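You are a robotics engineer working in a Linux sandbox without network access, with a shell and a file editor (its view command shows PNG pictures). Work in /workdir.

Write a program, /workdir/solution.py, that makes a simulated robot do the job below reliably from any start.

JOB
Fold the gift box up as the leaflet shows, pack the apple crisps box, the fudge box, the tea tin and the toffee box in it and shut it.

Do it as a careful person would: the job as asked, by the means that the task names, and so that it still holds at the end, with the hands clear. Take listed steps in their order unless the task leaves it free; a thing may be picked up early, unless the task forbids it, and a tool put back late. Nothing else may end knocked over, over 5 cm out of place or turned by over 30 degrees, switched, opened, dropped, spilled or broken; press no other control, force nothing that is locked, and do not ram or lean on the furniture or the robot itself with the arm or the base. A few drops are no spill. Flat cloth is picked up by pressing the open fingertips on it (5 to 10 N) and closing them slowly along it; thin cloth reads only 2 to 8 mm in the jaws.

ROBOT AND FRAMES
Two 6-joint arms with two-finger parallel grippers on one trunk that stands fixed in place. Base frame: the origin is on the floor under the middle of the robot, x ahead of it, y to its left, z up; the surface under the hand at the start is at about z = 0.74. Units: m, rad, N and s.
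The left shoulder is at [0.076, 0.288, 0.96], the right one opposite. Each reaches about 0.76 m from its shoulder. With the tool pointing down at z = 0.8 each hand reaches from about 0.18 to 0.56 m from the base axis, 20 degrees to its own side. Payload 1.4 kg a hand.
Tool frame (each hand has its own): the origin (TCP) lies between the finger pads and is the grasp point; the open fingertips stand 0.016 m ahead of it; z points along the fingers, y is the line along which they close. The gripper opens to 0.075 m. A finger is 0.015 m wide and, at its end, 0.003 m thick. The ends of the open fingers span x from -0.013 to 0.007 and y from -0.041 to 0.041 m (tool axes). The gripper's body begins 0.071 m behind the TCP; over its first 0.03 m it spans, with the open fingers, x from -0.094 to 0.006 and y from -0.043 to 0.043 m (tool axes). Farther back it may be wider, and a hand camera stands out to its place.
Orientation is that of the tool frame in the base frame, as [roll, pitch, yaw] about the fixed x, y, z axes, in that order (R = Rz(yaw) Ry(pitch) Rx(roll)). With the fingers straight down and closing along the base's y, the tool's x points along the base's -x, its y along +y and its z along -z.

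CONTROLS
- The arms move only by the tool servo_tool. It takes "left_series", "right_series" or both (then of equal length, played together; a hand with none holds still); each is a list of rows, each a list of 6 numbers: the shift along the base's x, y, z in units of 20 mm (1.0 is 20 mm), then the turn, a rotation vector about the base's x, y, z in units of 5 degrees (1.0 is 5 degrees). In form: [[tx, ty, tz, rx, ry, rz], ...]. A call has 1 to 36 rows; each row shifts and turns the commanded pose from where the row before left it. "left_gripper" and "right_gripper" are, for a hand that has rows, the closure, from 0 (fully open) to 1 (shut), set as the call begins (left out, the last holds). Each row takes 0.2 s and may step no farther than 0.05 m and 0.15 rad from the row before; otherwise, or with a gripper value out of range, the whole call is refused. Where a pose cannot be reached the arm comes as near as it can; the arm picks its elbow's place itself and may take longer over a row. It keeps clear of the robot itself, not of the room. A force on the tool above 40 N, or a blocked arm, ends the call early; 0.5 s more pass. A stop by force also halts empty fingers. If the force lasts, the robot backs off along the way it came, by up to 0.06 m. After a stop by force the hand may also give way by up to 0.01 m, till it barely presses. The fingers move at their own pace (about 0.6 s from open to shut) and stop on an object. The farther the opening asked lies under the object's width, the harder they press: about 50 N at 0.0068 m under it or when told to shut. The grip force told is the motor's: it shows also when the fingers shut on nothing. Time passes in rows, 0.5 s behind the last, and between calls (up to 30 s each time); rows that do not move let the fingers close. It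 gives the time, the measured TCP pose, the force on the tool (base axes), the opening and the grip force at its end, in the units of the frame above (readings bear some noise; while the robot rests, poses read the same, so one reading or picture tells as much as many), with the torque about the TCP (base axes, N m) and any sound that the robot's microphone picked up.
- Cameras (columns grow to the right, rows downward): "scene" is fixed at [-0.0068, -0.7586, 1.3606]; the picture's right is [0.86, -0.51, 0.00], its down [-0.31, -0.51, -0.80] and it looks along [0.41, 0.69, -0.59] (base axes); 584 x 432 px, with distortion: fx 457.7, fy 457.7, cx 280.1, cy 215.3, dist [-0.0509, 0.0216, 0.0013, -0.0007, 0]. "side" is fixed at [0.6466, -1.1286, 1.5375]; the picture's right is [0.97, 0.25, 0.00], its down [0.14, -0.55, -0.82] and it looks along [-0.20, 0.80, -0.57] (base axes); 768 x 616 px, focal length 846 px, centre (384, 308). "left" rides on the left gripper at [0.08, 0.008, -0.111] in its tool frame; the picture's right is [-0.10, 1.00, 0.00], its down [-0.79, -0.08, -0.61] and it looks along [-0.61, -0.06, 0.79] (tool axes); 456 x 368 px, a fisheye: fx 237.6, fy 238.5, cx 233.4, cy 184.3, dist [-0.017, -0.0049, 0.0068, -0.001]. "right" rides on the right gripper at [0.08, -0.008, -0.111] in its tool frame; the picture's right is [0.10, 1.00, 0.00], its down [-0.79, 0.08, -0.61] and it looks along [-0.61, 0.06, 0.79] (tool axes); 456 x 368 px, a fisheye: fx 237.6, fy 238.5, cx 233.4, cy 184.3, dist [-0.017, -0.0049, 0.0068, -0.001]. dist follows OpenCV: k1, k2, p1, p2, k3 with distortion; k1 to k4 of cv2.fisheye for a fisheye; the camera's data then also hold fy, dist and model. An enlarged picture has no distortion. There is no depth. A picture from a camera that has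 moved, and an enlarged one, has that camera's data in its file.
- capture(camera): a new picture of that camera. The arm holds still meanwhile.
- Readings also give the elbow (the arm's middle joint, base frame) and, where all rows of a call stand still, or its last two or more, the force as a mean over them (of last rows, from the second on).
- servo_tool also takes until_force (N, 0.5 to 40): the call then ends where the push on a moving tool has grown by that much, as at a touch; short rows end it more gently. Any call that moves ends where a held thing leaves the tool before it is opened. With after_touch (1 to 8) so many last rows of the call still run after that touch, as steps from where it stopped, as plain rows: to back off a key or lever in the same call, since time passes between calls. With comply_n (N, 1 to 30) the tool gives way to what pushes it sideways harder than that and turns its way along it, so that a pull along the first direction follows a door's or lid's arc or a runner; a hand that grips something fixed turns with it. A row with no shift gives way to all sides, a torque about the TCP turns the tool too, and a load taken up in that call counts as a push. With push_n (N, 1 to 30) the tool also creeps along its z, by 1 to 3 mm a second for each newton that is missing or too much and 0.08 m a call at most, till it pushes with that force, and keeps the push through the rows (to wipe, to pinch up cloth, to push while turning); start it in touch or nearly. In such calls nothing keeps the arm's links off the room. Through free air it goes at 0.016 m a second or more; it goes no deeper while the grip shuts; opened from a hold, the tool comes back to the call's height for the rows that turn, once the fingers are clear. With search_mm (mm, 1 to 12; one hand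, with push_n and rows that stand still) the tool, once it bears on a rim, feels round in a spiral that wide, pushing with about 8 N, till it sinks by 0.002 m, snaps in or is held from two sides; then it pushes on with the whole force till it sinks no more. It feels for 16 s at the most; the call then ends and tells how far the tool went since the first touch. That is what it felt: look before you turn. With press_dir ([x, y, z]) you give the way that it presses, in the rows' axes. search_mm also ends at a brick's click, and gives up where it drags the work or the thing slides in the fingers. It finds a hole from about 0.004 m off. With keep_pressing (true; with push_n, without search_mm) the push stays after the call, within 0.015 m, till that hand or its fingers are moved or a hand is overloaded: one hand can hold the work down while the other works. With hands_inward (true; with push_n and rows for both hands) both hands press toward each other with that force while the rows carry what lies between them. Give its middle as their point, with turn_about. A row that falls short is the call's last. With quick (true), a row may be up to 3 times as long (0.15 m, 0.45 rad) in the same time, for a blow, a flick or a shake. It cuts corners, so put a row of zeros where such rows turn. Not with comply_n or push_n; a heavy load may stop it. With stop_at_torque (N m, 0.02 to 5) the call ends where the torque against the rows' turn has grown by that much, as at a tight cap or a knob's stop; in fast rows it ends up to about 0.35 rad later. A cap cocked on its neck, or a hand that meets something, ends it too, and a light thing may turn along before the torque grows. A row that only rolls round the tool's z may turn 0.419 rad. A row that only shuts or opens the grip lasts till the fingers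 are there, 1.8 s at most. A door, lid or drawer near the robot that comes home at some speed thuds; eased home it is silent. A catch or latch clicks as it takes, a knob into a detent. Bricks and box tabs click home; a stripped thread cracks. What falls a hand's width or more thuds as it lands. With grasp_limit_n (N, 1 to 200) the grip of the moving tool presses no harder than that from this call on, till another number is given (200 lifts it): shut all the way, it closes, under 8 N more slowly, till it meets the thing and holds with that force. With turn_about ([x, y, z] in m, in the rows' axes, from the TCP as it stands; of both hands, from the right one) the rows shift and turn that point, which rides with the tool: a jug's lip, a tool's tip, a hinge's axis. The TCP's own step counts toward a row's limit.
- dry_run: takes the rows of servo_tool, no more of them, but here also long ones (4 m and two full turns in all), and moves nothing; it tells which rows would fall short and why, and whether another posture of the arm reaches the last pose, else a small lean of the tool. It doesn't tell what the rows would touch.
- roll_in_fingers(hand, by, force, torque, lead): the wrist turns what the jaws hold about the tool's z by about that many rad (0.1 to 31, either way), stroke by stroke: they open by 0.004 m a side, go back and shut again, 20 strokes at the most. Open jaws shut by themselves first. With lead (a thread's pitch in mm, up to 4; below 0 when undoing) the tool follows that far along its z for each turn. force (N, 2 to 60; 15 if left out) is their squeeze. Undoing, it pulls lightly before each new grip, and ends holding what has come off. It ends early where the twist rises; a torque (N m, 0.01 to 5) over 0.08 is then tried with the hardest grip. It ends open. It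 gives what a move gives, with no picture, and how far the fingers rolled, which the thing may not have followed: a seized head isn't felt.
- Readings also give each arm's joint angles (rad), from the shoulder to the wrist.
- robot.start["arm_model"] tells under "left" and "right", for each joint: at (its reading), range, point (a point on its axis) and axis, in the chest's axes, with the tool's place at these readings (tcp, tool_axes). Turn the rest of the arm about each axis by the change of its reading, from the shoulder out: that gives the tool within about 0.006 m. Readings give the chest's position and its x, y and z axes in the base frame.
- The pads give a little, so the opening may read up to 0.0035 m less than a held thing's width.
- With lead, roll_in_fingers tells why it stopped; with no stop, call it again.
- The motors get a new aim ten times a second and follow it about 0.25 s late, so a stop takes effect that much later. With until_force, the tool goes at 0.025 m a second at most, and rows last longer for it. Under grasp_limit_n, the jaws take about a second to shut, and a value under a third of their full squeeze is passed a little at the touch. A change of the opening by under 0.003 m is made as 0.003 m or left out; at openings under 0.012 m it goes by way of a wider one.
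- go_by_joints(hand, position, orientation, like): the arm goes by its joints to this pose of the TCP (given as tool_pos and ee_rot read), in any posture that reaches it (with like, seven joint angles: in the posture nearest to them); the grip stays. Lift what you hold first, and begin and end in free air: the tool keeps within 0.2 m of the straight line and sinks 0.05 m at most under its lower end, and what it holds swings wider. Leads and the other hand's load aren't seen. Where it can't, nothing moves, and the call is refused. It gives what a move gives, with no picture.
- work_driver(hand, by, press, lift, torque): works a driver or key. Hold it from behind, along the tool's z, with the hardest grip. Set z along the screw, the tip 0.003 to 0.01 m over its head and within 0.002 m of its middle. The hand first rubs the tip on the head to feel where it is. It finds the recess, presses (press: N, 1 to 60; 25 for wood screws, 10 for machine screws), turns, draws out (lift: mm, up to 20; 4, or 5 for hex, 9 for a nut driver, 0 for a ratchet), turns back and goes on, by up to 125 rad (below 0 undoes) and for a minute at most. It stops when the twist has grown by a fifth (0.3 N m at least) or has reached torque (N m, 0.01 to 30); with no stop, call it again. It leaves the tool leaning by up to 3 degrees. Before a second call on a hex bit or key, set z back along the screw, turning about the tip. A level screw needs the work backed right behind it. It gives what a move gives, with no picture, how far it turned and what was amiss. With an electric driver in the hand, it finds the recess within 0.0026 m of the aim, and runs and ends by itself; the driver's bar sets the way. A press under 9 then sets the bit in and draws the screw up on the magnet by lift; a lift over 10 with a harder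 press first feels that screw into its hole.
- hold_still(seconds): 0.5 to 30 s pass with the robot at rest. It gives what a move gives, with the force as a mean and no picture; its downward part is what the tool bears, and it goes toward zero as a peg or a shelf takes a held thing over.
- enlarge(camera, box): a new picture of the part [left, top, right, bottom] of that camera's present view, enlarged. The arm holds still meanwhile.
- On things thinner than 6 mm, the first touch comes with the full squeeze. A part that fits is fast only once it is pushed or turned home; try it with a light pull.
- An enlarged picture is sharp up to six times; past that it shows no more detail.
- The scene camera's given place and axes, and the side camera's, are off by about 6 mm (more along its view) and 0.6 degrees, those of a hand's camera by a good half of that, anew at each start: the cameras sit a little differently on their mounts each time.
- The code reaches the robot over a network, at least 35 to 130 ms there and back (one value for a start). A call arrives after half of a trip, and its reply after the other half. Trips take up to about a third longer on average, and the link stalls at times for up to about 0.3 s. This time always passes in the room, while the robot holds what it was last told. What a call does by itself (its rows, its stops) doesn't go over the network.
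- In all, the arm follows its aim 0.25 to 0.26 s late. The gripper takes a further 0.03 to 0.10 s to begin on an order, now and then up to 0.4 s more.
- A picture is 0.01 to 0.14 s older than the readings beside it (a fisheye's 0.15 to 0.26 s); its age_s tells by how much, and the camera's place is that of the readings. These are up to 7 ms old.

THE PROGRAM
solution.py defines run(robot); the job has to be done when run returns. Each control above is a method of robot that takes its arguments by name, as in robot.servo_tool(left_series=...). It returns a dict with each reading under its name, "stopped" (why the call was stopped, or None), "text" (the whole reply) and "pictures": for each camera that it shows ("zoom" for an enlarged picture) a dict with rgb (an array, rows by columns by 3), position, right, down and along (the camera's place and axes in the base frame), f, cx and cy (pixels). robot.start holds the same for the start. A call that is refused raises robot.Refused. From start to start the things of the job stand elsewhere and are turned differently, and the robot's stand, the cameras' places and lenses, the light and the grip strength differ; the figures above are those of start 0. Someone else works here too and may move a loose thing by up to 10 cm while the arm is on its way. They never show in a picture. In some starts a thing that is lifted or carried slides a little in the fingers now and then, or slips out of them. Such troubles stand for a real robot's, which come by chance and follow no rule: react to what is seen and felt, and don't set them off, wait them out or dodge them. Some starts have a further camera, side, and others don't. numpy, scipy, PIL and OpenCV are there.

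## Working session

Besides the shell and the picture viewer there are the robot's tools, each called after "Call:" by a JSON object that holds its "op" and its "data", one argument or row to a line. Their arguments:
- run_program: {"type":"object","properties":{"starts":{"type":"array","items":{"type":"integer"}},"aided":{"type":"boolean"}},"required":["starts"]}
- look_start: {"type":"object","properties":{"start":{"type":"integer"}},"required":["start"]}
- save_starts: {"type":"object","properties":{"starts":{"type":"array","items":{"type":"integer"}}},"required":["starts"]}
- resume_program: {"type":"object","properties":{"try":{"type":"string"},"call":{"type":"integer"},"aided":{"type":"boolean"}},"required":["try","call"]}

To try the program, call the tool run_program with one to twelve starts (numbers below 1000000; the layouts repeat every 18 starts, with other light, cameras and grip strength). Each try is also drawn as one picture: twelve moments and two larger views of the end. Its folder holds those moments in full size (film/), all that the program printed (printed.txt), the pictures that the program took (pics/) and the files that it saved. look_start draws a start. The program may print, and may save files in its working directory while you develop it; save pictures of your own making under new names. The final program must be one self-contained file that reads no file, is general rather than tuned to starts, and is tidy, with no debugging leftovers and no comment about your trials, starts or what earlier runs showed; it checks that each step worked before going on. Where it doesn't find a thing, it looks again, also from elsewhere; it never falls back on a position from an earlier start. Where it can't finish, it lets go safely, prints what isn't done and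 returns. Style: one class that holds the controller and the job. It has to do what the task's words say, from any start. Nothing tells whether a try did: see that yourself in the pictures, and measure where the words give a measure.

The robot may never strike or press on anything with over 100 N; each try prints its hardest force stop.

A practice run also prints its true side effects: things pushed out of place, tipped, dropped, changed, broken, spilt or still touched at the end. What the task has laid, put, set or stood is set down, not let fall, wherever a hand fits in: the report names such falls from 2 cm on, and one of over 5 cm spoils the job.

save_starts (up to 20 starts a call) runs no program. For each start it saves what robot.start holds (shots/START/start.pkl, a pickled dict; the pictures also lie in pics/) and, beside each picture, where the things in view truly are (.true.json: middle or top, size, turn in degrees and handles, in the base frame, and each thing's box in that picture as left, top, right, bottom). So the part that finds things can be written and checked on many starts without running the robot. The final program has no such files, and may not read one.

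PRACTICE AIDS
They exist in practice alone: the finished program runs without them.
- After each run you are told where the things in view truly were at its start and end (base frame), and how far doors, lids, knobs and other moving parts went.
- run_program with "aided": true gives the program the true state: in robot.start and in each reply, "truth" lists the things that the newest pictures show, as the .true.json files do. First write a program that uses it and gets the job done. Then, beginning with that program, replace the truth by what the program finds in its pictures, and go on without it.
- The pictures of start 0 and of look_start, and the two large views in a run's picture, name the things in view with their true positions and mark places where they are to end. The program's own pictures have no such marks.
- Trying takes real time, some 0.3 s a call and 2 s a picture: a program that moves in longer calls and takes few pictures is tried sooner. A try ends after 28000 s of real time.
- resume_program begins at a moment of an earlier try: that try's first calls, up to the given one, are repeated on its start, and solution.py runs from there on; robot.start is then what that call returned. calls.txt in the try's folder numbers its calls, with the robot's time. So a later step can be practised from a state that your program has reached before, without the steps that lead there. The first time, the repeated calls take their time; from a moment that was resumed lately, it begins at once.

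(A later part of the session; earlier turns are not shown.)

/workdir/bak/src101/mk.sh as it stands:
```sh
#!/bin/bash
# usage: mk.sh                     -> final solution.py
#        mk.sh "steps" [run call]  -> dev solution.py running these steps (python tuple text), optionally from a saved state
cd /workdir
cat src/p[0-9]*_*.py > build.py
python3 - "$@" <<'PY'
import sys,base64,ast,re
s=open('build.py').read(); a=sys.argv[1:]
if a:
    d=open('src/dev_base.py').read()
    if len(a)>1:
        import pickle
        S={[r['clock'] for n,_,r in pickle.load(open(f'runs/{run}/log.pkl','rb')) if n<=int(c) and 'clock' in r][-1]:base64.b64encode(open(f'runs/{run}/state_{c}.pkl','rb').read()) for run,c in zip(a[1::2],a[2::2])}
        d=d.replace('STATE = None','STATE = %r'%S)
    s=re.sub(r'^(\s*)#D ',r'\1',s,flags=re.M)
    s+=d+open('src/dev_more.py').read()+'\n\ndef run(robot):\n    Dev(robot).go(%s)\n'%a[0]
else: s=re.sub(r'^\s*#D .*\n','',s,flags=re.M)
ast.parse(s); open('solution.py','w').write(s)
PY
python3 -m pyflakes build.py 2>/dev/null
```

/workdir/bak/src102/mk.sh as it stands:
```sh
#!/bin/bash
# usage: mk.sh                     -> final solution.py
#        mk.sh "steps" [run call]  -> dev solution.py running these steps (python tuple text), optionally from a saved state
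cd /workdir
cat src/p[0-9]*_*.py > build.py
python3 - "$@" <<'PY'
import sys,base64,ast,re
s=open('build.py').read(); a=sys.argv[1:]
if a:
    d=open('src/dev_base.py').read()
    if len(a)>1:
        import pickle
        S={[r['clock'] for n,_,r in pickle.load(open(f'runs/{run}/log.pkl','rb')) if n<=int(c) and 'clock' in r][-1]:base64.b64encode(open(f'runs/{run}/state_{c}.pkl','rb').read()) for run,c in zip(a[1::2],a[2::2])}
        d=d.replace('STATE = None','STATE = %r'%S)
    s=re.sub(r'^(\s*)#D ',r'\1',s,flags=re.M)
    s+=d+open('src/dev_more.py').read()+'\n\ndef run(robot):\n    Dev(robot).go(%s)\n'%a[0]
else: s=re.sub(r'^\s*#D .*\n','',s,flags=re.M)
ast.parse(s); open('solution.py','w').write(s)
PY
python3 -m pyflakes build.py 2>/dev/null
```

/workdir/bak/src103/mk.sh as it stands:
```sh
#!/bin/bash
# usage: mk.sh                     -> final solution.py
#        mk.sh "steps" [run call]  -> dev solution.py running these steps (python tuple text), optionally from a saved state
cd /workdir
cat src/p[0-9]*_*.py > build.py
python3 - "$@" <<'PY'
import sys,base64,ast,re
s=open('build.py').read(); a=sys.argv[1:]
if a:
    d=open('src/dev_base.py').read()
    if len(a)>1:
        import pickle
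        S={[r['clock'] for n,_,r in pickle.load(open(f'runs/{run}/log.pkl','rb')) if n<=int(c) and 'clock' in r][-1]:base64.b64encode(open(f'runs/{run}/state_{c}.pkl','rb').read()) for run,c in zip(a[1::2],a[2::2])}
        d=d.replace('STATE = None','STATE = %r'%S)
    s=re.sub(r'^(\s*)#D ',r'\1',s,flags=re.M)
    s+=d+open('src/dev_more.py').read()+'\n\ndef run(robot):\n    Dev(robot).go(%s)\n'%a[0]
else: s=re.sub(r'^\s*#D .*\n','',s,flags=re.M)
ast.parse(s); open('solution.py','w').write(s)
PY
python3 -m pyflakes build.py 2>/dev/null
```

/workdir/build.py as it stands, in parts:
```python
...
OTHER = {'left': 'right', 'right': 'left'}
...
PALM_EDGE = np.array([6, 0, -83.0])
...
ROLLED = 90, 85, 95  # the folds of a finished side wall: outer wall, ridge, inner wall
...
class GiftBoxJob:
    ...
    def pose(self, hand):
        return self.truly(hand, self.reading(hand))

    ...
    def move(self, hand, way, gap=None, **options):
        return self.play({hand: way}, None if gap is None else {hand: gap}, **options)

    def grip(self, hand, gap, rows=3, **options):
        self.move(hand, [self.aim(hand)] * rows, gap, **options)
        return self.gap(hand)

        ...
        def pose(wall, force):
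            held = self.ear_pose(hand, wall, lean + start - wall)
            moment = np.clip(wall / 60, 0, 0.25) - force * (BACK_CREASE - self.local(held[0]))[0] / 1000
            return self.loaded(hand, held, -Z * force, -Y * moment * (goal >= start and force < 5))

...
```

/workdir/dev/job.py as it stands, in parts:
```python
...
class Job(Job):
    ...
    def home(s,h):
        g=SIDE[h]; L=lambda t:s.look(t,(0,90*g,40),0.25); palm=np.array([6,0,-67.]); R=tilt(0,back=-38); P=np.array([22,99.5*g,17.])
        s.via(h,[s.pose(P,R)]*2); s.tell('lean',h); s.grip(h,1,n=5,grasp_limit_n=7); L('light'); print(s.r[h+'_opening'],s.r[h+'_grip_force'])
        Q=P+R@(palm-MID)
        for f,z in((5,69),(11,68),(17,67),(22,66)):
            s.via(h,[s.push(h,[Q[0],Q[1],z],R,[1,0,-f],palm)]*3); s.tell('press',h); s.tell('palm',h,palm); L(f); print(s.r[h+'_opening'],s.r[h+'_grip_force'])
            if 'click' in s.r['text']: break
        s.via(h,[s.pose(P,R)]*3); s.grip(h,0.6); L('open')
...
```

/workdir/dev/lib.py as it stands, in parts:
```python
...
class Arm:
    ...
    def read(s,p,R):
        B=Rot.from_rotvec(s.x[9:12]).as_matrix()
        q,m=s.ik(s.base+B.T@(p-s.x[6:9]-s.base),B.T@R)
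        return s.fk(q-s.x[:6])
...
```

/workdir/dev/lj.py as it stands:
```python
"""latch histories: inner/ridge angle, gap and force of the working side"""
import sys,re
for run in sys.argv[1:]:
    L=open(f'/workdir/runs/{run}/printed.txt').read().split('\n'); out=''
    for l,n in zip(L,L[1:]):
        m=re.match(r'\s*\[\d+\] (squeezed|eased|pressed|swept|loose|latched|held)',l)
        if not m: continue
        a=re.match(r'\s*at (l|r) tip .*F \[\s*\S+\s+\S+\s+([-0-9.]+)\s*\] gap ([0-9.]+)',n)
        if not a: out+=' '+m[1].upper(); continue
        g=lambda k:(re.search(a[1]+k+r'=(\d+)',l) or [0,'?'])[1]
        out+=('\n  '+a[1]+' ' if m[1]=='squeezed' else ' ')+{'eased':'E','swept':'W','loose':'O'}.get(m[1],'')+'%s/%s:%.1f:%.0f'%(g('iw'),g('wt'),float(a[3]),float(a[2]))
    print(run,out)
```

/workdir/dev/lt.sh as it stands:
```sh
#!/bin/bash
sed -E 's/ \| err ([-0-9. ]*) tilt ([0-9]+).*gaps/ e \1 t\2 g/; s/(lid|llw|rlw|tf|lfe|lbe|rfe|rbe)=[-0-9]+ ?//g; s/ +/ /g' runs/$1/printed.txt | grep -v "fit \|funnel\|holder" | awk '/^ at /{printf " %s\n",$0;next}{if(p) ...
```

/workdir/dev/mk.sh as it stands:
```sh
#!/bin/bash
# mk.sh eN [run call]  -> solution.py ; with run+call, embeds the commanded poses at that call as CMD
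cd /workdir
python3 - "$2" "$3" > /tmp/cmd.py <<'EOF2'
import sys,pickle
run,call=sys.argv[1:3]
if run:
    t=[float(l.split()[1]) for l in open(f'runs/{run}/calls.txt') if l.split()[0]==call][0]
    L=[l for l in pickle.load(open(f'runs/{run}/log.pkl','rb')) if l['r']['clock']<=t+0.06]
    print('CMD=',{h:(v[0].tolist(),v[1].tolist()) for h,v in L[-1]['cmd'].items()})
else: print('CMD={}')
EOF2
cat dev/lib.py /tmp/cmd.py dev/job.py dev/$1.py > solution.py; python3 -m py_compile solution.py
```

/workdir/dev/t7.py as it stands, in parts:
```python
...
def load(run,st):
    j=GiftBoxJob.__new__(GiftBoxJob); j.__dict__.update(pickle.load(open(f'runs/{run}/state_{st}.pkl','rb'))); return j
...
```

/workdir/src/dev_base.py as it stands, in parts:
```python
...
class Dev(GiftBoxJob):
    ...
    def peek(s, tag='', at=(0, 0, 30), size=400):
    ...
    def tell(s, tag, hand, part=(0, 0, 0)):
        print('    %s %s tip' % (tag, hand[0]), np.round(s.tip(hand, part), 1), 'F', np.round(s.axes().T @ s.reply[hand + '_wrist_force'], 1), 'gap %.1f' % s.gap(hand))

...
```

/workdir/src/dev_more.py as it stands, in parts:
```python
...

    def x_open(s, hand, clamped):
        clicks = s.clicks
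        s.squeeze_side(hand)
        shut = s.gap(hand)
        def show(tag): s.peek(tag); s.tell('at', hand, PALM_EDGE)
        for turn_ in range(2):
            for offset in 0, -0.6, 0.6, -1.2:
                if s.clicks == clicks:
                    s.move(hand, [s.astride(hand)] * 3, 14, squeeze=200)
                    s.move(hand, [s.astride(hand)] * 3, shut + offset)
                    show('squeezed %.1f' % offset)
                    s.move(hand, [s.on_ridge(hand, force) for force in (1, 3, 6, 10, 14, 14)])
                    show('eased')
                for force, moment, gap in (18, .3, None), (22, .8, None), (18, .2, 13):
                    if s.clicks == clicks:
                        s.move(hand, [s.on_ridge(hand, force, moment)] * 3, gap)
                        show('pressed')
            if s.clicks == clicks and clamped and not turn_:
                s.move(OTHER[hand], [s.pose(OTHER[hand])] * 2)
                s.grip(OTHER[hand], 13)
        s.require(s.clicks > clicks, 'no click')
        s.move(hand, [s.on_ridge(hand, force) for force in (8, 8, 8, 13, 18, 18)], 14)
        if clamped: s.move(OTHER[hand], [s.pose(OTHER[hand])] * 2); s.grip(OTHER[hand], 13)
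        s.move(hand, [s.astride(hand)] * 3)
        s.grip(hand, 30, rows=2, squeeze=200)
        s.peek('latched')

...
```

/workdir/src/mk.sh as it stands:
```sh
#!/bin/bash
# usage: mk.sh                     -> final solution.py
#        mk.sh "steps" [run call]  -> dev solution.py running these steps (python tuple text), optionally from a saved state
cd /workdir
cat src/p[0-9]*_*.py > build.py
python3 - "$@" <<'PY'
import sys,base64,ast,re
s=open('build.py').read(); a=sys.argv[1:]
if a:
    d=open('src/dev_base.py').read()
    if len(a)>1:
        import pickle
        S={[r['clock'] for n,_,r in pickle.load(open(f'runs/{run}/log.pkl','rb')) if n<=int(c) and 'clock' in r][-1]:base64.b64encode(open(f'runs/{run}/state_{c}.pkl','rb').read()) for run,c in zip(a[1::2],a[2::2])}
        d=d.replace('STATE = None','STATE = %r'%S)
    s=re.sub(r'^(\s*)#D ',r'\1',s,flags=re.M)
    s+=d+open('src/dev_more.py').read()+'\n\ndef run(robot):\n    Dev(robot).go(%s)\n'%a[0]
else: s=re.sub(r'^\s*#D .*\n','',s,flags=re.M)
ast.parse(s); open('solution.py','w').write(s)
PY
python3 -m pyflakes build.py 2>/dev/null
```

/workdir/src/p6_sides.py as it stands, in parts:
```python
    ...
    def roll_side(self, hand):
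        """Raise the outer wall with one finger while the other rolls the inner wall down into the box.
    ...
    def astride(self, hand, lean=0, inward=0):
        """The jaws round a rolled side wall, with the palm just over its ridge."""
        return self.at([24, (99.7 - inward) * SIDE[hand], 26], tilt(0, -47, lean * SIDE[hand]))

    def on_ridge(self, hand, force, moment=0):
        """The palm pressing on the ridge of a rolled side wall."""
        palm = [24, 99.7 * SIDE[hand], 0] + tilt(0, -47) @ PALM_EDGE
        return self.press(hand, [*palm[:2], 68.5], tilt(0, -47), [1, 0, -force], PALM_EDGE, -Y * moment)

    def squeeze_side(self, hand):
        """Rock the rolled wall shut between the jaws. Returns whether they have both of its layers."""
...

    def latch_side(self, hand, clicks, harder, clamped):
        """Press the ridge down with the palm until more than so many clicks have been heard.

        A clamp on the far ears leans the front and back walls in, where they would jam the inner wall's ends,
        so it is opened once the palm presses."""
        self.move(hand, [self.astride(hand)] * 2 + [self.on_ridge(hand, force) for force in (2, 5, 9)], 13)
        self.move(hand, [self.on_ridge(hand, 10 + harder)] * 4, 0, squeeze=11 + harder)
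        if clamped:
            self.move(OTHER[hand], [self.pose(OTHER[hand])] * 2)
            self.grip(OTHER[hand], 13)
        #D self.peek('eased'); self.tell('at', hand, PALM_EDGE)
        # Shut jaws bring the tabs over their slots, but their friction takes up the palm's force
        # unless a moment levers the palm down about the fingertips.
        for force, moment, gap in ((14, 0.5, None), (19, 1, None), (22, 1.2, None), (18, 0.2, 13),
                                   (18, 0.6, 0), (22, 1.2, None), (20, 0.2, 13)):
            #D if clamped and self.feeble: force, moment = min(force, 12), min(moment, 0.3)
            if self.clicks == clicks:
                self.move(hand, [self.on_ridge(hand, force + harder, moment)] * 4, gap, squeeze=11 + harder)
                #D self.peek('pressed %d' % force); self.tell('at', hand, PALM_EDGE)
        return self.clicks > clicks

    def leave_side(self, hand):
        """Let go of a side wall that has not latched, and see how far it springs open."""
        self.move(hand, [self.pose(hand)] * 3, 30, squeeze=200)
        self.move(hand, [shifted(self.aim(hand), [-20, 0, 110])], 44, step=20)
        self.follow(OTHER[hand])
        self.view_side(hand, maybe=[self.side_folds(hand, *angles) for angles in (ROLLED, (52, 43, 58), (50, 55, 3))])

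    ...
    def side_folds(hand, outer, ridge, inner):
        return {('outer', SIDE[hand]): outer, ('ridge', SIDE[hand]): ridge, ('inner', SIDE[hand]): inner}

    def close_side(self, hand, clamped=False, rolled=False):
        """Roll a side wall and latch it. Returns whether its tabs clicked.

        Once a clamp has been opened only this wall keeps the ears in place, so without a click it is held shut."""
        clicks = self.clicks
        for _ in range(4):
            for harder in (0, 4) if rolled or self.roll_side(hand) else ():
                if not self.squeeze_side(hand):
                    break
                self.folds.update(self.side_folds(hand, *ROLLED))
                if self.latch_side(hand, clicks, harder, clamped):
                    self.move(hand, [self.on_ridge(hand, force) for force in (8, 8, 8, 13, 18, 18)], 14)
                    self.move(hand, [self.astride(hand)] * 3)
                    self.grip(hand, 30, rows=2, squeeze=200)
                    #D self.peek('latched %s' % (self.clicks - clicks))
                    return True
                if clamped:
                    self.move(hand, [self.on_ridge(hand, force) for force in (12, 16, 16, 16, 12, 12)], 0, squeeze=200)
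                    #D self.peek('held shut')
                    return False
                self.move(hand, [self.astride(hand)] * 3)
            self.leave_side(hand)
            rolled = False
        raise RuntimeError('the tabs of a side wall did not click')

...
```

Call:
{"op": "resume_program", "data": {
  "try": "101_start10",
  "call": 414,
  "aided": true
}}

```text
start 10: the program ran to its end; ended at 914 s after 106 calls; force stops 1, the hardest at 97 N; side effects: gift box left side is still touched; gift box left inner is still touched; picture: runs/109_start10/film.png
truly, at the start (base frame, m): gift box middle [0.45, -0.113, 0.741], turned -89.0 degrees; apple crisps box middle [0.632, 0.336, 0.755], turned 84.0 degrees; gift box inside top [0.454, -0.113, 0.743], turned -89.0 degrees; fudge box middle [0.504, 0.205, 0.753], turned -9.0 degrees; tea tin middle [0.453, -0.414, 0.756], turned 147.0 degrees; toffee box middle [0.737, -0.493, 0.752], turned -46.0 degrees; gift box right inner wall middle [0.453, -0.317, 0.741], turned to 0.0 degrees (shut 90.0, open 0.0); gift box right wall top middle [0.452, -0.283, 0.741], turned to 0.0 degrees (shut 90.0, open 0.0); gift box right front ear middle [0.36, -0.242, 0.741], turned to -0.0 degrees (shut 90.0, open 0.0); gift box right outer wall middle [0.452, -0.248, 0.741], turned to 0.0 degrees (shut 90.0, open 0.0); gift box left inner wall middle [0.447, 0.091, 0.741], turned to 0.0 degrees (shut 90.0, open 0.0)
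truly, at the end (base frame, m): gift box middle [0.417, -0.008, 0.742], turned -89.0 degrees; apple crisps box middle [0.496, 0.468, 0.755], turned -54.0 degrees; gift box inside top [0.421, -0.007, 0.743], turned -89.0 degrees; fudge box middle [0.39, 0.436, 0.753], turned 126.0 degrees; tea tin middle [0.393, -0.444, 0.756], turned -126.0 degrees; toffee box middle [0.493, -0.479, 0.752], turned 56.0 degrees; gift box right outer wall middle [0.42, -0.111, 0.773], turned to 89.6 degrees (shut 90.0, open 0.0); gift box right inner wall middle [0.419, -0.104, 0.774], turned to 89.7 degrees (shut 90.0, open 0.0); gift box left front ear middle [0.382, 0.092, 0.771], turned to 89.6 degrees (shut 90.0, open 0.0); gift box left inner wall middle [0.415, 0.089, 0.773], turned to 89.7 degrees (shut 90.0, open 0.0); gift box left outer wall middle [0.415, 0.096, 0.773], turned to 89.8 degrees (shut 90.0, open 0.0); gift box right back ear middle [0.454, -0.107, 0.772], turned to 89.5 degrees (shut 90.0, open 0.0); gift box right wall top middle [0.42, -0.108, 0.805], turned to 89.6 degrees (shut 90.0, open 0.0); gift box left wall top middle [0.415, 0.092, 0.804], turned to 90.8 degrees (shut 90.0, open 0.0); gift box right front ear middle [0.386, -0.108, 0.771], turned to 89.6 degrees (shut 90.0, open 0.0); gift box left back ear middle [0.45, 0.093, 0.772], turned to 89.6 degrees (shut 90.0, open 0.0)
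truly, parts that move: gift box right inner wall turns from 90 (shut) to 0 (open) degrees: 0 at the start, 0 to 110 on the way, 89.7 at the end; gift box right wall top turns from 90 (shut) to 0 (open) degrees: 0 at the start, 0 to 98.2 on the way, 89.6 at the end; gift box right front ear turns from 90 (shut) to 0 (open) degrees: -0 at the start, -0 to 91.2 on the way, 89.6 at the end; gift box right outer wall turns from 90 (shut) to 0 (open) degrees: 0 at the start, 0 to 90.4 on the way, 89.6 at the end; gift box left inner wall turns from 90 (shut) to 0 (open) degrees: 0 at the start, 0 to 111.3 on the way, 89.7 at the end; gift box left back ear turns from 90 (shut) to 0 (open) degrees: 90.5 at the start, 89.5 to 90.5 on the way, 89.6 at the end; gift box left outer wall turns from 90 (shut) to 0 (open) degrees: 41.7 at the start, 41.7 to 90.4 on the way, 89.8 at the end; gift box left wall top turns from 90 (shut) to 0 (open) degrees: 41.3 at the start, 41.3 to 91.8 on the way, 90.8 at the end
```

```bash
cd /workdir; python3 dev/lj.py 109_start10; grep -E "!!|Error|ROLL" runs/109_start10/printed.txt | cut -c1-140
```

```text
109_start10 
  l 110/70:9.0:3
  l 111/69:8.7:3 E111/69:8.7:22 111/69:8.7:24 111/69:8.7:27 90/89:18.6:0 LATCHED
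  r 110/70:9.9:3
  r 109/69:10.5:2 E109/69:10.5:13 109/69:10.5:18 109/69:10.8:20 109/70:13.5:17
  r 101/80:9.0:-2 E92/88:8.7:15 LATCHED
ROLL True
  !! call 454 servo_tool stopped in row 3 (left hand): the held thing left the tool; the commanded pose is now the measured one []
  !! call 455 servo_tool stopped in row 2 (left hand): the held thing left the tool; the commanded pose is now the measured one []
  !! call 456 servo_tool stopped in row 1 (left hand): the held thing left the tool; the commanded pose is now the measured one []
  !! call 465 servo_tool stopped in row 2 (left hand): the force on the tool passed its limit at 97 N (the readings are from after the stop)
ROLL True
  !! call 512 servo_tool stopped in row 3 (right hand): the held thing left the tool; the commanded pose is now the measured one []
```

```bash
cd /workdir; bash dev/lt.sh 109_start10 | sed -n '8,60p' | sed -E 's/ e [-0-9. ]+ t0//' | cut -c1-150; python3 - <<'EOF'
import pickle,numpy as np
L=pickle.load(open('/workdir/runs/109_start10/log.pkl','rb'))
for n,name,r in L:
    if 452<=n<=467 and name=='servo_tool': print(n,r['clock'],np.round(np.array(r['left_tool_pos'])*1000,1),np.round(r['left_wrist_force'],0),r['left_opening'],r['left_grip_force'],(r['stopped'] or '')[:50],'click' in r['text'])
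print([r['text'] for n,name,r in L if n==465][0][:700])
EOF
```

```text
 !! call 455 servo_tool stopped in row 2 (left hand): the held thing left the tool; the commanded pose is now the measured one []
 !! call 456 servo_tool stopped in row 1 (left hand): the held thing left the tool; the commanded pose is now the measured one []
 [458] squeezed 0.0: liw=111 low=90 lwt=69 row=42 rwt=38 g 8.7 2.4  at l tip [-43.1 102. 80.9] F [-2. 2.2 3.3] gap 8.7
 [460] eased: liw=111 low=90 lwt=69 row=42 rwt=38 g 8.7 2.4  at l tip [-42.9 102.4 77.8] F [-8. 4.7 22.2] gap 8.7
 [462] pressed: liw=111 low=90 lwt=69 row=42 rwt=38 g 8.7 2.4  at l tip [-43.4 102.6 76.8] F [-7.9 3.9 23.9] gap 8.7
 [464] pressed: liw=111 low=90 lwt=69 row=42 rwt=38 g 8.7 2.4  at l tip [-44.2 102.6 74.5] F [-11.5 3.8 26.9] gap 8.7
 !! call 465 servo_tool stopped in row 2 (left hand): the force on the tool passed its limit at 97 N (the readings are from after the stop); the comma
 [467] pressed: liw=90 low=90 lwt=89 row=42 rwt=38 g 18.6 2.4  at l tip [-45.2 103.6 69.6] F [ 0.7 -0.3 0.1] gap 18.6
 [473] latched: liw=89 low=90 lwt=91 row=42 rwt=38 g 29.7 13.2
 realign right [-6. -1. -5.] True
 [490] outer up: liw=90 low=90 lwt=91 riw=4 row=90 rwt=66 g 8.7 41.7
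 [495] rolled: liw=90 low=90 lwt=91 riw=56 row=89 rwt=98 g 8.7 29.7
ROLL True
 [499] squeezed: liw=90 low=90 lwt=91 riw=110 row=90 rwt=70 g 8.7 9.9  at r tip [ 22.3 -98.3 28.8] F [-3.7 -4. 2.8] gap 9.9
 [502] squeezed 0.0: liw=90 low=90 lwt=91 riw=109 row=90 rwt=69 g 8.7 10.5  at r tip [-41.3 -99.6 79.9] F [-0.8 -1.2 1.6] gap 10.5
 [504] eased: liw=90 low=90 lwt=91 riw=109 row=90 rwt=69 g 8.7 10.5  at r tip [-39.8 -99.5 69. ] F [-0.4 -0.5 13.2] gap 10.5
 [506] pressed: liw=90 low=90 lwt=91 riw=109 row=90 rwt=69 g 8.7 10.5  at r tip [-40. -99.2 68.7] F [-1.5 -1.5 17.9] gap 10.5
 [508] pressed: liw=90 low=90 lwt=91 riw=109 row=90 rwt=69 g 8.7 10.8  at r tip [-40.2 -99.6 68.3] F [-3.5 -2.5 20.5] gap 10.8
 [510] pressed: liw=90 low=90 lwt=91 riw=109 row=90 rwt=70 g 8.7 13.5  at r tip [-40.1 -98.4 68.5] F [-2.5 0.1 17.1] gap 13.5
 !! call 512 servo_tool stopped in row 3 (right hand): the held thing left the tool; the commanded pose is now the measured one []
 [514] squeezed -0.6: liw=90 low=90 lwt=91 riw=101 row=90 rwt=80 g 8.7 9.0  at r tip [ -41.7 -100.7 76. ] F [ 2.5 2.2 -2.5] gap 9.0
 [516] eased: liw=90 low=90 lwt=91 riw=92 row=90 rwt=88 g 8.7 8.7  at r tip [ -44.6 -100.3 67.3] F [-2. -0.7 14.7] gap 8.7
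 [520] latched: liw=90 low=90 lwt=91 riw=90 row=90 rwt=90 g 8.7 29.7
== x_both call 520 t=914
453 830.0 [419.5  91.4 775.8] [-0.  1.  0.] 0.0138 0.1  False
454 831.6 [419.9  91.2 776.2] [-1.  0.  0.] 0.0102 4.2 stopped in row 3 (left hand): the held thing left  False
455 832.8 [419.5  91.2 776.3] [-0.  1.  0.] 0.0102 4.6 stopped in row 2 (left hand): the held thing left  False
456 833.5 [419.6  91.6 776.1] [-0.  0.  1.] 0.009 21.8 stopped in row 1 (left hand): the held thing left  False
457 835.1 [419.8  92.1 775.5] [-2.  2.  3.] 0.0087 50.1  False
459 837.5 [420.5  92.7 772.9] [-8.  5. 22.] 0.0087 50.1  False
461 839.0 [420.5  92.9 772.4] [-8.  4. 24.] 0.0087 49.8  False
463 840.4 [419.8  93.5 770.2] [-12.   4.  27.] 0.0087 50.2  False
465 841.4 [418.5  95.3 765. ] [ 1.  0. -0.] 0.0186 0.0 stopped in row 2 (left hand): the force on the too True
466 843.0 [418.5  95.3 765. ] [ 1. -0.  0.] 0.0186 0.1  False
clock: 841.4
left_tool_pos: [0.4185, 0.0953, 0.765]
left_ee_rot: [3.101, 0.808, 3.134]
left_wrist_force: [0.6, 0.5, -0.3]
left_torque: [0.04, -0.05, 0.0]
left_opening: 0.0186
left_grip_force: 0.0
left_joint angles: [0.665, 0.564, 0.0, 2.257, -0.349, 2.065, 0.501]
left_elbow: [0.1868, 0.2, 1.183]
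right_tool_pos: [0.4074, -0.0988, 0.7795]
right_ee_rot: [3.107, 0.566, 3.091]
right_wrist_force: [-0.1, 0.2, 0.8]
right_torque: [0.11, -0.06, -0.06]
right_opening: 0.0024
right_grip_force: 50.0
right_joint angles: [0.59, 0.501, 0.0, 2.121, 0.03, 1.868, 0.557]
right_elbow: [0.182, -0.218, 1.1909]
left joints allow a turn about the tool's z of: [2.618, -1.571]
chest position: [0.0001, 0.0001, 0.9601]
c
```

```bash
cd /workdir; python3 - <<'EOF'
s=open('src/p6_sides.py').read()
a=s.index("    def latch_side(self")
b=s.index("    def leave_side(self")
s=s[:a]+'''    def latch_side(self, hand, clicks, clamped):
        """Press the ridge down with the palm. Returns whether more than so many clicks have been heard.

        The palm is set down before the jaws shut, so that the hand cannot drop when they open. A clamp on the
        far ears leans the front and back walls in, where they would jam the inner wall, so it is opened then."""
        self.move(hand, [self.astride(hand)] * 2 + [self.on_ridge(hand, force) for force in (2, 5, 9)], 13)
        self.move(hand, [self.on_ridge(hand, 10)] * 4, 0, squeeze=11)
        if clamped:
            self.move(OTHER[hand], [self.pose(OTHER[hand])] * 2)
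            self.grip(OTHER[hand], 13)
        #D self.peek('eased'); self.tell('at', hand, PALM_EDGE)
        # Shut jaws bring the tabs over their slots, but their friction takes up the palm's force
        # unless a moment levers the palm down about the fingertips. Open jaws let started tabs go home.
        presses = [(14, 0.5, 0), (19, 1, 0), (22, 1.2, 0), (18, 0.2, 13)]
        for most in 22, 24, 26:
            presses += [(18, 0.6, 0), (most, 1.2, 0), (20, 0.2, 13)]
        #D if clamped and self.feeble: presses = [(12, 0.2, 13)]
        for force, moment, gap in presses:
            for squeeze in 11, 15, 19, 24, 30:
                if self.clicks > clicks:
                    return True
                self.move(hand, [self.on_ridge(hand, force, moment)] * 4, gap, squeeze=squeeze)
                #D self.peek('pressed %d %d' % (force, squeeze)); self.tell('at', hand, PALM_EDGE)
                if gap or self.gap(hand) < 9.7:
                    break
        return self.clicks > clicks

'''+s[b:]
a=s.index("            for harder in (0, 4) if rolled")
b=s.index("            self.leave_side(hand)\n")
s=s[:a]+'''            if (rolled or self.roll_side(hand)) and self.squeeze_side(hand):
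                self.folds.update(self.side_folds(hand, *ROLLED))
                if self.latch_side(hand, clicks, clamped):
                    self.move(hand, [self.on_ridge(hand, force) for force in (8, 8, 8, 13, 18, 18)], 14)
                    self.move(hand, [self.astride(hand)] * 3)
                    self.grip(hand, 30, rows=2, squeeze=200)
                    #D self.peek('latched %s' % (self.clicks - clicks))
                    return True
                if clamped:
                    self.move(hand, [self.on_ridge(hand, force) for force in (12, 16, 16, 16, 12, 12)], 0, squeeze=200)
                    #D self.peek('held shut')
                    return False
                self.move(hand, [self.astride(hand)] * 3)
'''+s[b:]
open('src/p6_sides.py','w').write(s)
s=open('src/dev_more.py').read()
s=s[:s.index("\n    def x_open")]
open('src/dev_more.py','w').write(s)
EOF
sed -n '/def close_side/,/def hold_side/p' src/p6_sides.py; bash src/mk.sh "'roll_sides'," 101_start10 414 101_start8 387
```

```text
    def close_side(self, hand, clamped=False, rolled=False):
        """Roll a side wall and latch it. Returns whether its tabs clicked.

        Once a clamp has been opened only this wall keeps the ears in place, so without a click it is held shut."""
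        clicks = self.clicks
        for _ in range(4):
            if (rolled or self.roll_side(hand)) and self.squeeze_side(hand):
                self.folds.update(self.side_folds(hand, *ROLLED))
                if self.latch_side(hand, clicks, clamped):
                    self.move(hand, [self.on_ridge(hand, force) for force in (8, 8, 8, 13, 18, 18)], 14)
                    self.move(hand, [self.astride(hand)] * 3)
                    self.grip(hand, 30, rows=2, squeeze=200)
                    #D self.peek('latched %s' % (self.clicks - clicks))
                    return True
                if clamped:
                    self.move(hand, [self.on_ridge(hand, force) for force in (12, 16, 16, 16, 12, 12)], 0, squeeze=200)
                    #D self.peek('held shut')
                    return False
                self.move(hand, [self.astride(hand)] * 3)
            self.leave_side(hand)
            rolled = False
        raise RuntimeError('the tabs of a side wall did not click')

    def hold_side(self, hand):
```

Call:
{"op": "resume_program", "data": {
  "try": "101_start10",
  "call": 414,
  "aided": true
}}

```text
start 10: the program ran to its end; ended at 907 s after 97 calls; force stops 0; side effects: none; picture: runs/110_start10/film.png
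truly, at the start (base frame, m): gift box middle [0.45, -0.113, 0.741], turned -89.0 degrees; apple crisps box middle [0.632, 0.336, 0.755], turned 84.0 degrees; gift box inside top [0.454, -0.113, 0.743], turned -89.0 degrees; fudge box middle [0.504, 0.205, 0.753], turned -9.0 degrees; tea tin middle [0.453, -0.414, 0.756], turned 147.0 degrees; toffee box middle [0.737, -0.493, 0.752], turned -46.0 degrees; gift box right inner wall middle [0.453, -0.317, 0.741], turned to 0.0 degrees (shut 90.0, open 0.0); gift box right wall top middle [0.452, -0.283, 0.741], turned to 0.0 degrees (shut 90.0, open 0.0); gift box right front ear middle [0.36, -0.242, 0.741], turned to -0.0 degrees (shut 90.0, open 0.0); gift box right outer wall middle [0.452, -0.248, 0.741], turned to 0.0 degrees (shut 90.0, open 0.0); gift box left inner wall middle [0.447, 0.091, 0.741], turned to 0.0 degrees (shut 90.0, open 0.0)
truly, at the end (base frame, m): gift box middle [0.411, -0.01, 0.741], turned -89.0 degrees; apple crisps box middle [0.496, 0.468, 0.755], turned -54.0 degrees; gift box inside top [0.415, -0.01, 0.743], turned -89.0 degrees; fudge box middle [0.39, 0.436, 0.753], turned 126.0 degrees; tea tin middle [0.393, -0.444, 0.756], turned -126.0 degrees; toffee box middle [0.493, -0.479, 0.752], turned 56.0 degrees; gift box right lid wing middle [0.477, -0.125, 0.865], turned to -1.4 degrees (shut 90.0, open 0.0); gift box right wall top middle [0.412, -0.11, 0.805], turned to 90.1 degrees (shut 90.0, open 0.0); gift box left wall top middle [0.41, 0.09, 0.805], turned to 79.6 degrees (shut 90.0, open 0.0); gift box left lid wing middle [0.475, 0.106, 0.865], turned to -1.4 degrees (shut 90.0, open 0.0); gift box left front ear middle [0.376, 0.09, 0.772], turned to 89.6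 degrees (shut 90.0, open 0.0); gift box right inner wall middle [0.412, -0.106, 0.773], turned to 89.2 degrees (shut 90.0, open 0.0); gift box right outer wall middle [0.412, -0.113, 0.773], turned to 89.6 degrees (shut 90.0, open 0.0); gift box left inner wall middle [0.41, 0.087, 0.775], turned to 99.6 degrees (shut 90.0, open 0.0); gift box left outer wall middle [0.41, 0.094, 0.773], turned to 89.6 degrees (shut 90.0, open 0.0); gift box right back ear middle [0.447, -0.11, 0.772], turned to 89.5 degrees (shut 90.0, open 0.0)
truly, parts that move: gift box right inner wall turns from 90 (shut) to 0 (open) degrees: 0 at the start, 0 to 110.2 on the way, 89.2 at the end; gift box right wall top turns from 90 (shut) to 0 (open) degrees: 0 at the start, 0 to 98 on the way, 90.1 at the end; gift box right front ear turns from 90 (shut) to 0 (open) degrees: -0 at the start, -0 to 91.7 on the way, 89.5 at the end; gift box right outer wall turns from 90 (shut) to 0 (open) degrees: 0 at the start, 0 to 90.4 on the way, 89.6 at the end; gift box left inner wall turns from 90 (shut) to 0 (open) degrees: 0 at the start, 0 to 110.5 on the way, 99.6 at the end; gift box left back ear turns from 90 (shut) to 0 (open) degrees: 90.5 at the start, 89.5 to 90.5 on the way, 89.6 at the end; gift box left outer wall turns from 90 (shut) to 0 (open) degrees: 41.7 at the start, 41.7 to 90.3 on the way, 89.6 at the end; gift box left wall top turns from 90 (shut) to 0 (open) degrees: 41.3 at the start, 41.3 to 80.9 on the way, 79.6 at the end
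```

```bash
cd /workdir; python3 dev/lj.py 110_start10; grep -E "!!|Error|ROLL|rolled|tray" runs/110_start10/printed.txt | cut -c1-140; grep -o "pressed [0-9]* [0-9]*" runs/110_start10/printed.txt | tr '\n' ';'
```

```text
110_start10 
  l 110/70:9.0:0 E110/70:9.0:11 110/70:9.0:14 108/72:9.3:18 107/73:9.3:20 99/80:13.2:15 LATCHED
  r 110/70:9.0:2 E106/74:9.9:12 99/81:9.3:14 LATCHED
  !! call 447 servo_tool stopped in row 3 (left hand): the held thing left the tool; the commanded pose is now the measured one []
  [450] rolled: lbe=90 lfe=90 liw=79 low=88 lwt=74 rbe=89 rfe=89 row=42 rwt=38 | err 4 3 -3.0 tilt 0 gaps 30.0 2.4
  [493] rolled: lbe=90 lfe=90 liw=100 low=90 lwt=80 rbe=90 rfe=90 riw=57 row=89 rwt=98 | err 0 2 0.8 tilt 0 gaps 8.7 29.1
  [511] tray: lfe=90 liw=100 low=90 lwt=80 rbe=90 riw=89 row=90 rwt=90 | err -1 1 0.8 tilt 0 gaps 29.7 30.3
pressed 14 11;pressed 19 11;pressed 22 11;pressed 18 11;pressed 14 11;
```

```bash
cd /workdir; bash src/mk.sh; cp solution.py bak/solution_111.py; rm -rf bak/src111; cp -r src bak/src111; grep -c "#D\|peek\|truth\|feeble\|open(" solution.py; awk 'length>120' solution.py | wc -l; sed -n '/def leave_side/,/def close_side/p;/def hold_side/,/# -----/p' solution.py
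```

```text
0
0
    def leave_side(self, hand):
        """Let go of a side wall that has not latched, and see how far it springs open."""
        self.move(hand, [self.pose(hand)] * 3, 30, squeeze=200)
        self.move(hand, [shifted(self.aim(hand), [-20, 0, 110])], 44, step=20)
        self.follow(OTHER[hand])
        self.view_side(hand, maybe=[self.side_folds(hand, *angles) for angles in (ROLLED, (52, 43, 58), (50, 55, 3))])

    @staticmethod
    def side_folds(hand, outer, ridge, inner):
        return {('outer', SIDE[hand]): outer, ('ridge', SIDE[hand]): ridge, ('inner', SIDE[hand]): inner}

    def close_side(self, hand, clamped=False, rolled=False):
    def hold_side(self, hand):
        """Pinch a latched side wall to keep the box still."""
        tool, point = tilt(0, -30), np.array([-2, 99.7 * SIDE[hand], 22])
        self.move(hand, [self.at(point + Z * 8, tool)] + [self.at(point, tool)] * 2)
        self.require(6 < self.grip(hand, 0, rows=4, squeeze=200) < 13, 'a side wall did not stay rolled')
        self.move(hand, [self.press(hand, self.tip(hand), tool, -Z * 8)] * 2)

    def let_go(self, hand):
        pose = self.at(self.tip(hand), tilt(0, -30))
        self.move(hand, [pose] * 2)
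        self.move(hand, [pose, pose, shifted(pose, [-10, 0, 110])], 30, step=25)

    def roll_sides(self):
        """Close one side while the ears of the other are clamped, then hold that wall and close the second.

        A first side that has not latched is done again when the second keeps the front and back walls upright."""
        for _ in range(3):
            first = next(iter(self.ears))
            second = OTHER[first]
            self.clamp_ears(second)
            self.view_side(first, loose=[('outer', SIDE[first])], maybe=[{'back': 44}])
            if self.folds['back'] > 80:
                break
            self.let_go(second)
            self.folds['front'] = 83
            self.raise_wall(first, WORKPLACE, press=10)
        else:
            raise RuntimeError('the front and back walls could not be held upright')
        clicks = self.clicks
        latched = self.close_side(first, clamped=True)
        if latched:
            self.hold_side(first)
        seen = self.box, self.pose(first)[0]
        self.let_go(second)
        self.view_side(second, loose=[('outer', SIDE[second])])
        self.close_side(second)
        if not latched:
            self.hold_side(second)
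            self.box, self.anchor = seen
            self.follow(first)
            self.anchor = self.pose(second)[0]
            self.move(first, [self.astride(first)] * 3, 13)
            if self.clicks < clicks + TABS:
                self.close_side(first, rolled=True)
        for hand in second, first:
            self.let_go(hand)

    # ---------------------------------------------------------------- packing
```

Call:
{"op": "run_program", "data": {
  "starts": [42,43,44,45,46,47,48,49,50,51,52,53]
}}

```text
start 42: the program ran to its end; ended at 1419 s after 796 calls; force stops 0; side effects: none; picture: runs/111_start42/film.png
truly, at the start (base frame, m): gift box middle [0.388, -0.132, 0.741], turned -64.0 degrees; apple crisps box middle [0.586, 0.159, 0.755], turned 161.0 degrees; gift box inside top [0.392, -0.13, 0.743], turned -64.0 degrees; fudge box middle [0.328, 0.277, 0.753], turned -89.0 degrees; tea tin middle [0.637, -0.442, 0.756], turned -158.0 degrees; toffee box middle [0.356, -0.412, 0.752], turned -166.0 degrees; gift box left inner wall middle [0.299, 0.052, 0.741], turned to 0.0 degrees (shut 90.0, open 0.0); gift box left wall top middle [0.314, 0.021, 0.741], turned to 0.0 degrees (shut 90.0, open 0.0); gift box left outer wall middle [0.329, -0.01, 0.741], turned to 0.0 degrees (shut 90.0, open 0.0); gift box left front ear middle [0.25, -0.057, 0.741], turned to -0.0 degrees (shut 90.0, open 0.0); gift box left back ear middle [0.415, 0.023, 0.741], turned to 0.0 degrees (shut 90.0, open 0.0); gift box front wall middle [0.305, -0.172, 0.741], turned to 0.0 degrees (shut 90.0, open 0.0); gift box right front ear middle [0.361, -0.286, 0.741], turned to -0.0 degrees (shut 90.0, open 0.0); gift box back wall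 middle [0.472, -0.091, 0.741], turned to -0.0 degrees (shut 90.0, open 0.0); gift box left lid wing middle [0.505, 0.053, 0.741], turned to 0.0 degrees (shut 90.0, open 0.0); gift box right outer wall middle [0.447, -0.253, 0.741], turned to 0.0 degrees (shut 90.0, open 0.0)
truly, at the end (base frame, m): gift box middle [0.437, 0.001, 0.741], turned -90.0 degrees; apple crisps box middle [0.472, 0.044, 0.758], turned -91.0 degrees; gift box inside top [0.441, 0.001, 0.743], turned -90.0 degrees; fudge box middle [0.474, -0.033, 0.756], turned 89.0 degrees; tea tin middle [0.419, -0.039, 0.759], turned 89.0 degrees; toffee box middle [0.421, 0.036, 0.755], turned -92.0 degrees; gift box right wall top middle [0.437, -0.099, 0.805], turned to 83.7 degrees (shut 90.0, open 0.0); gift box left wall top middle [0.437, 0.101, 0.804], turned to 94.2 degrees (shut 90.0, open 0.0); gift box right front ear middle [0.402, -0.099, 0.772], turned to 89.5 degrees (shut 90.0, open 0.0); gift box left front ear middle [0.403, 0.101, 0.772], turned to 89.5 degrees (shut 90.0, open 0.0); gift box right outer wall middle [0.437, -0.102, 0.773], turned to 89.6 degrees (shut 90.0, open 0.0); gift box left outer wall middle [0.437, 0.105, 0.773], turned to 89.6 degrees (shut 90.0, open 0.0); gift box right inner wall middle [0.437, -0.095, 0.774], turned to 95.7 degrees (shut 90.0, open 0.0); gift box left inner wall middle [0.437, 0.098, 0.773], turned to 86.0 degrees (shut 90.0, open 0.0); gift box right lid wing middle [0.437, -0.091, 0.779], turned to 89.0 degrees (shut 90.0, open 0.0); gift box left lid wing middle [0.437, 0.094, 0.779], turned to 88.2 degrees (shut 90.0, open 0.0)
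truly, parts that move: gift box left inner wall turns from 90 (shut) to 0 (open) degrees: 0 at the start, -2.6 to 110.2 on the way, 86 at the end; gift box left wall top turns from 90 (shut) to 0 (open) degrees: 0 at the start, 0 to 115.6 on the way, 94.2 at the end; gift box left outer wall turns from 90 (shut) to 0 (open) degrees: 0 at the start, 0 to 90.5 on the way, 89.6 at the end; gift box left front ear turns from 90 (shut) to 0 (open) degrees: -0 at the start, -78.9 to 134.6 on the way, 89.5 at the end; gift box left back ear turns from 90 (shut) to 0 (open) degrees: 0 at the start, 0 to 172 on the way, 89.6 at the end; gift box front wall turns from 90 (shut) to 0 (open) degrees: 0 at the start, 0 to 161.6 on the way, 89.2 at the end; gift box right front ear turns from 90 (shut) to 0 (open) degrees: -0 at the start, -78.9 to 172 on the way, 89.5 at the end; gift box back wall turns from 90 (shut) to 0 (open) degrees: -0 at the start, -0.1 to 92.2 on the way, 91.2 at the end
The box is folded, packed and shut.

start 43: the program ran to its end; ended at 1059 s after 580 calls; force stops 0; side effects: none; picture: runs/111_start43/film.png
truly, at the start (base frame, m): gift box middle [0.268, 0.026, 0.741], turned -79.0 degrees; apple crisps box middle [0.315, 0.445, 0.755], turned -5.0 degrees; gift box inside top [0.272, 0.027, 0.743], turned -79.0 degrees; fudge box middle [0.404, 0.326, 0.753], turned 176.0 degrees; tea tin middle [0.305, -0.29, 0.756], turned -17.0 degrees; toffee box middle [0.45, -0.153, 0.752], turned 37.0 degrees; gift box right outer wall middle [0.293, -0.107, 0.741], turned to 0.0 degrees (shut 90.0, open 0.0); gift box right front ear middle [0.202, -0.117, 0.741], turned to -0.0 degrees (shut 90.0, open 0.0); gift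 box right wall top middle [0.3, -0.141, 0.741], turned to 0.0 degrees (shut 90.0, open 0.0); gift box front wall middle [0.177, 0.008, 0.741], turned to 0.0 degrees (shut 90.0, open 0.0); gift box left back ear middle [0.334, 0.168, 0.741], turned to 0.0 degrees (shut 90.0, open 0.0); gift box right back ear middle [0.382, -0.082, 0.741], turned to 0.0 degrees (shut 90.0, open 0.0); gift box back wall middle [0.359, 0.044, 0.741], turned to -0.0 degrees (shut 90.0, open 0.0); gift box right inner wall middle [0.307, -0.174, 0.741], turned to 0.0 degrees (shut 90.0, open 0.0); gift box left lid wing middle [0.428, 0.175, 0.741], turned to 0.0 degrees (shut 90.0, open 0.0); gift box left wall top middle [0.235, 0.193, 0.741], turned to 0.0 degrees (shut 90.0, open 0.0)
truly, at the end (base frame, m): gift box middle [0.449, 0.001, 0.741], turned -89.0 degrees; apple crisps box middle [0.485, 0.046, 0.758], turned -89.0 degrees; gift box inside top [0.453, 0.001, 0.743], turned -89.0 degrees; fudge box middle [0.486, -0.03, 0.756], turned -88.0 degrees; tea tin middle [0.432, -0.041, 0.759], turned 89.0 degrees; toffee box middle [0.432, 0.033, 0.755], turned 91.0 degrees; gift box left wall top middle [0.447, 0.101, 0.804], turned to 94.3 degrees (shut 90.0, open 0.0); gift box right wall top middle [0.452, -0.099, 0.805], turned to 90.4 degrees (shut 90.0, open 0.0); gift box right front ear middle [0.417, -0.1, 0.772], turned to 89.5 degrees (shut 90.0, open 0.0); gift box left front ear middle [0.412, 0.1, 0.772], turned to 89.5 degrees (shut 90.0, open 0.0); gift box left outer wall middle [0.447, 0.105, 0.773], turned to 89.6 degrees (shut 90.0, open 0.0); gift box right outer wall middle [0.452, -0.102, 0.773], turned to 89.6 degrees (shut 90.0, open 0.0); gift box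 left inner wall middle [0.447, 0.098, 0.773], turned to 85.1 degrees (shut 90.0, open 0.0); gift box right inner wall middle [0.452, -0.095, 0.773], turned to 89.0 degrees (shut 90.0, open 0.0); gift box left lid wing middle [0.447, 0.094, 0.779], turned to 89.0 degrees (shut 90.0, open 0.0); gift box right lid wing middle [0.452, -0.091, 0.779], turned to 89.0 degrees (shut 90.0, open 0.0)
truly, parts that move: gift box right outer wall turns from 90 (shut) to 0 (open) degrees: 0 at the start, 0 to 90.4 on the way, 89.6 at the end; gift box right front ear turns from 90 (shut) to 0 (open) degrees: -0 at the start, -78.6 to 172 on the way, 89.5 at the end; gift box right wall top turns from 90 (shut) to 0 (open) degrees: 0 at the start, 0 to 104.5 on the way, 90.4 at the end; gift box front wall turns from 90 (shut) to 0 (open) degrees: 0 at the start, 0 to 161.3 on the way, 89.2 at the end; gift box left back ear turns from 90 (shut) to 0 (open) degrees: 0 at the start, 0 to 172 on the way, 89.6 at the end; gift box right back ear turns from 90 (shut) to 0 (open) degrees: 0 at the start, 0 to 172 on the way, 89.6 at the end; gift box back wall turns from 90 (shut) to 0 (open) degrees: -0 at the start, -0 to 92.2 on the way, 91.2 at the end; gift box right inner wall turns from 90 (shut) to 0 (open) degrees: 0 at the start, -2 to 109.6 on the way, 89 at the end
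The box is folded, packed and shut.

start 44: the program ran to its end; ended at 1125 s after 633 calls; force stops 0; side effects: none; picture: runs/111_start44/film.png
truly, at the start (base frame, m): gift box middle [0.264, -0.057, 0.741], turned -76.0 degrees; apple crisps box middle [0.253, 0.288, 0.755], turned -28.0 degrees; gift box inside top [0.268, -0.056, 0.743], turned -76.0 degrees; fudge box middle [0.452, 0.18, 0.753], turned -159.0 degrees; tea tin middle [0.533, -0.337, 0.756], turned 16.0 degrees; toffee box middle [0.487, -0.254, 0.752], turned -153.0 degrees; gift box left back ear middle [0.321, 0.09, 0.741], turned to 0.0 degrees (shut 90.0, open 0.0); gift box right back ear middle [0.384, -0.157, 0.741], turned to 0.0 degrees (shut 90.0, open 0.0); gift box right outer wall middle [0.298, -0.187, 0.741], turned to 0.0 degrees (shut 90.0, open 0.0); gift box right wall top middle [0.306, -0.221, 0.741], turned to 0.0 degrees (shut 90.0, open 0.0); gift box left wall top middle [0.222, 0.108, 0.741], turned to 0.0 degrees (shut 90.0, open 0.0); gift box left outer wall middle [0.23, 0.074, 0.741], turned to 0.0 degrees (shut 90.0, open 0.0); gift box left lid wing middle [0.415, 0.101, 0.741], turned to 0.0 degrees (shut 90.0, open 0.0); gift box right inner wall middle [0.315, -0.254, 0.741], turned to 0.0 degrees (shut 90.0, open 0.0); gift box left inner wall middle [0.213, 0.141, 0.741], turned to 0.0 degrees (shut 90.0, open 0.0); gift box right lid wing middle [0.472, -0.122, 0.741], turned to 0.0 degrees (shut 90.0, open 0.0)
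truly, at the end (base frame, m): gift box middle [0.44, -0.001, 0.741], turned -91.0 degrees; apple crisps box middle [0.478, 0.041, 0.758], turned 89.0 degrees; gift box inside top [0.444, -0.001, 0.743], turned -91.0 degrees; fudge box middle [0.474, -0.033, 0.756], turned 90.0 degrees; tea tin middle [0.422, -0.044, 0.759], turned 88.0 degrees; toffee box middle [0.423, 0.032, 0.755], turned -92.0 degrees; gift box right wall top middle [0.438, -0.101, 0.805], turned to 87.2 degrees (shut 90.0, open 0.0); gift box right front ear middle [0.404, -0.101, 0.772], turned to 89.5 degrees (shut 90.0, open 0.0); gift box left wall top middle [0.442, 0.099, 0.805], turned to 90.4 degrees (shut 90.0, open 0.0); gift box right outer wall middle [0.438, -0.105, 0.773], turned to 89.6 degrees (shut 90.0, open 0.0); gift box left front ear middle [0.408, 0.1, 0.772], turned to 89.5 degrees (shut 90.0, open 0.0); gift box right inner wall middle [0.438, -0.098, 0.774], turned to 92.2 degrees (shut 90.0, open 0.0); gift box right lid wing middle [0.439, -0.094, 0.779], turned to 89.0 degrees (shut 90.0, open 0.0); gift box left outer wall middle [0.442, 0.102, 0.773], turned to 89.6 degrees (shut 90.0, open 0.0); gift box left inner wall middle [0.442, 0.095, 0.773], turned to 89.0 degrees (shut 90.0, open 0.0); gift box left lid wing middle [0.442, 0.091, 0.779], turned to 89.0 degrees (shut 90.0, open 0.0)
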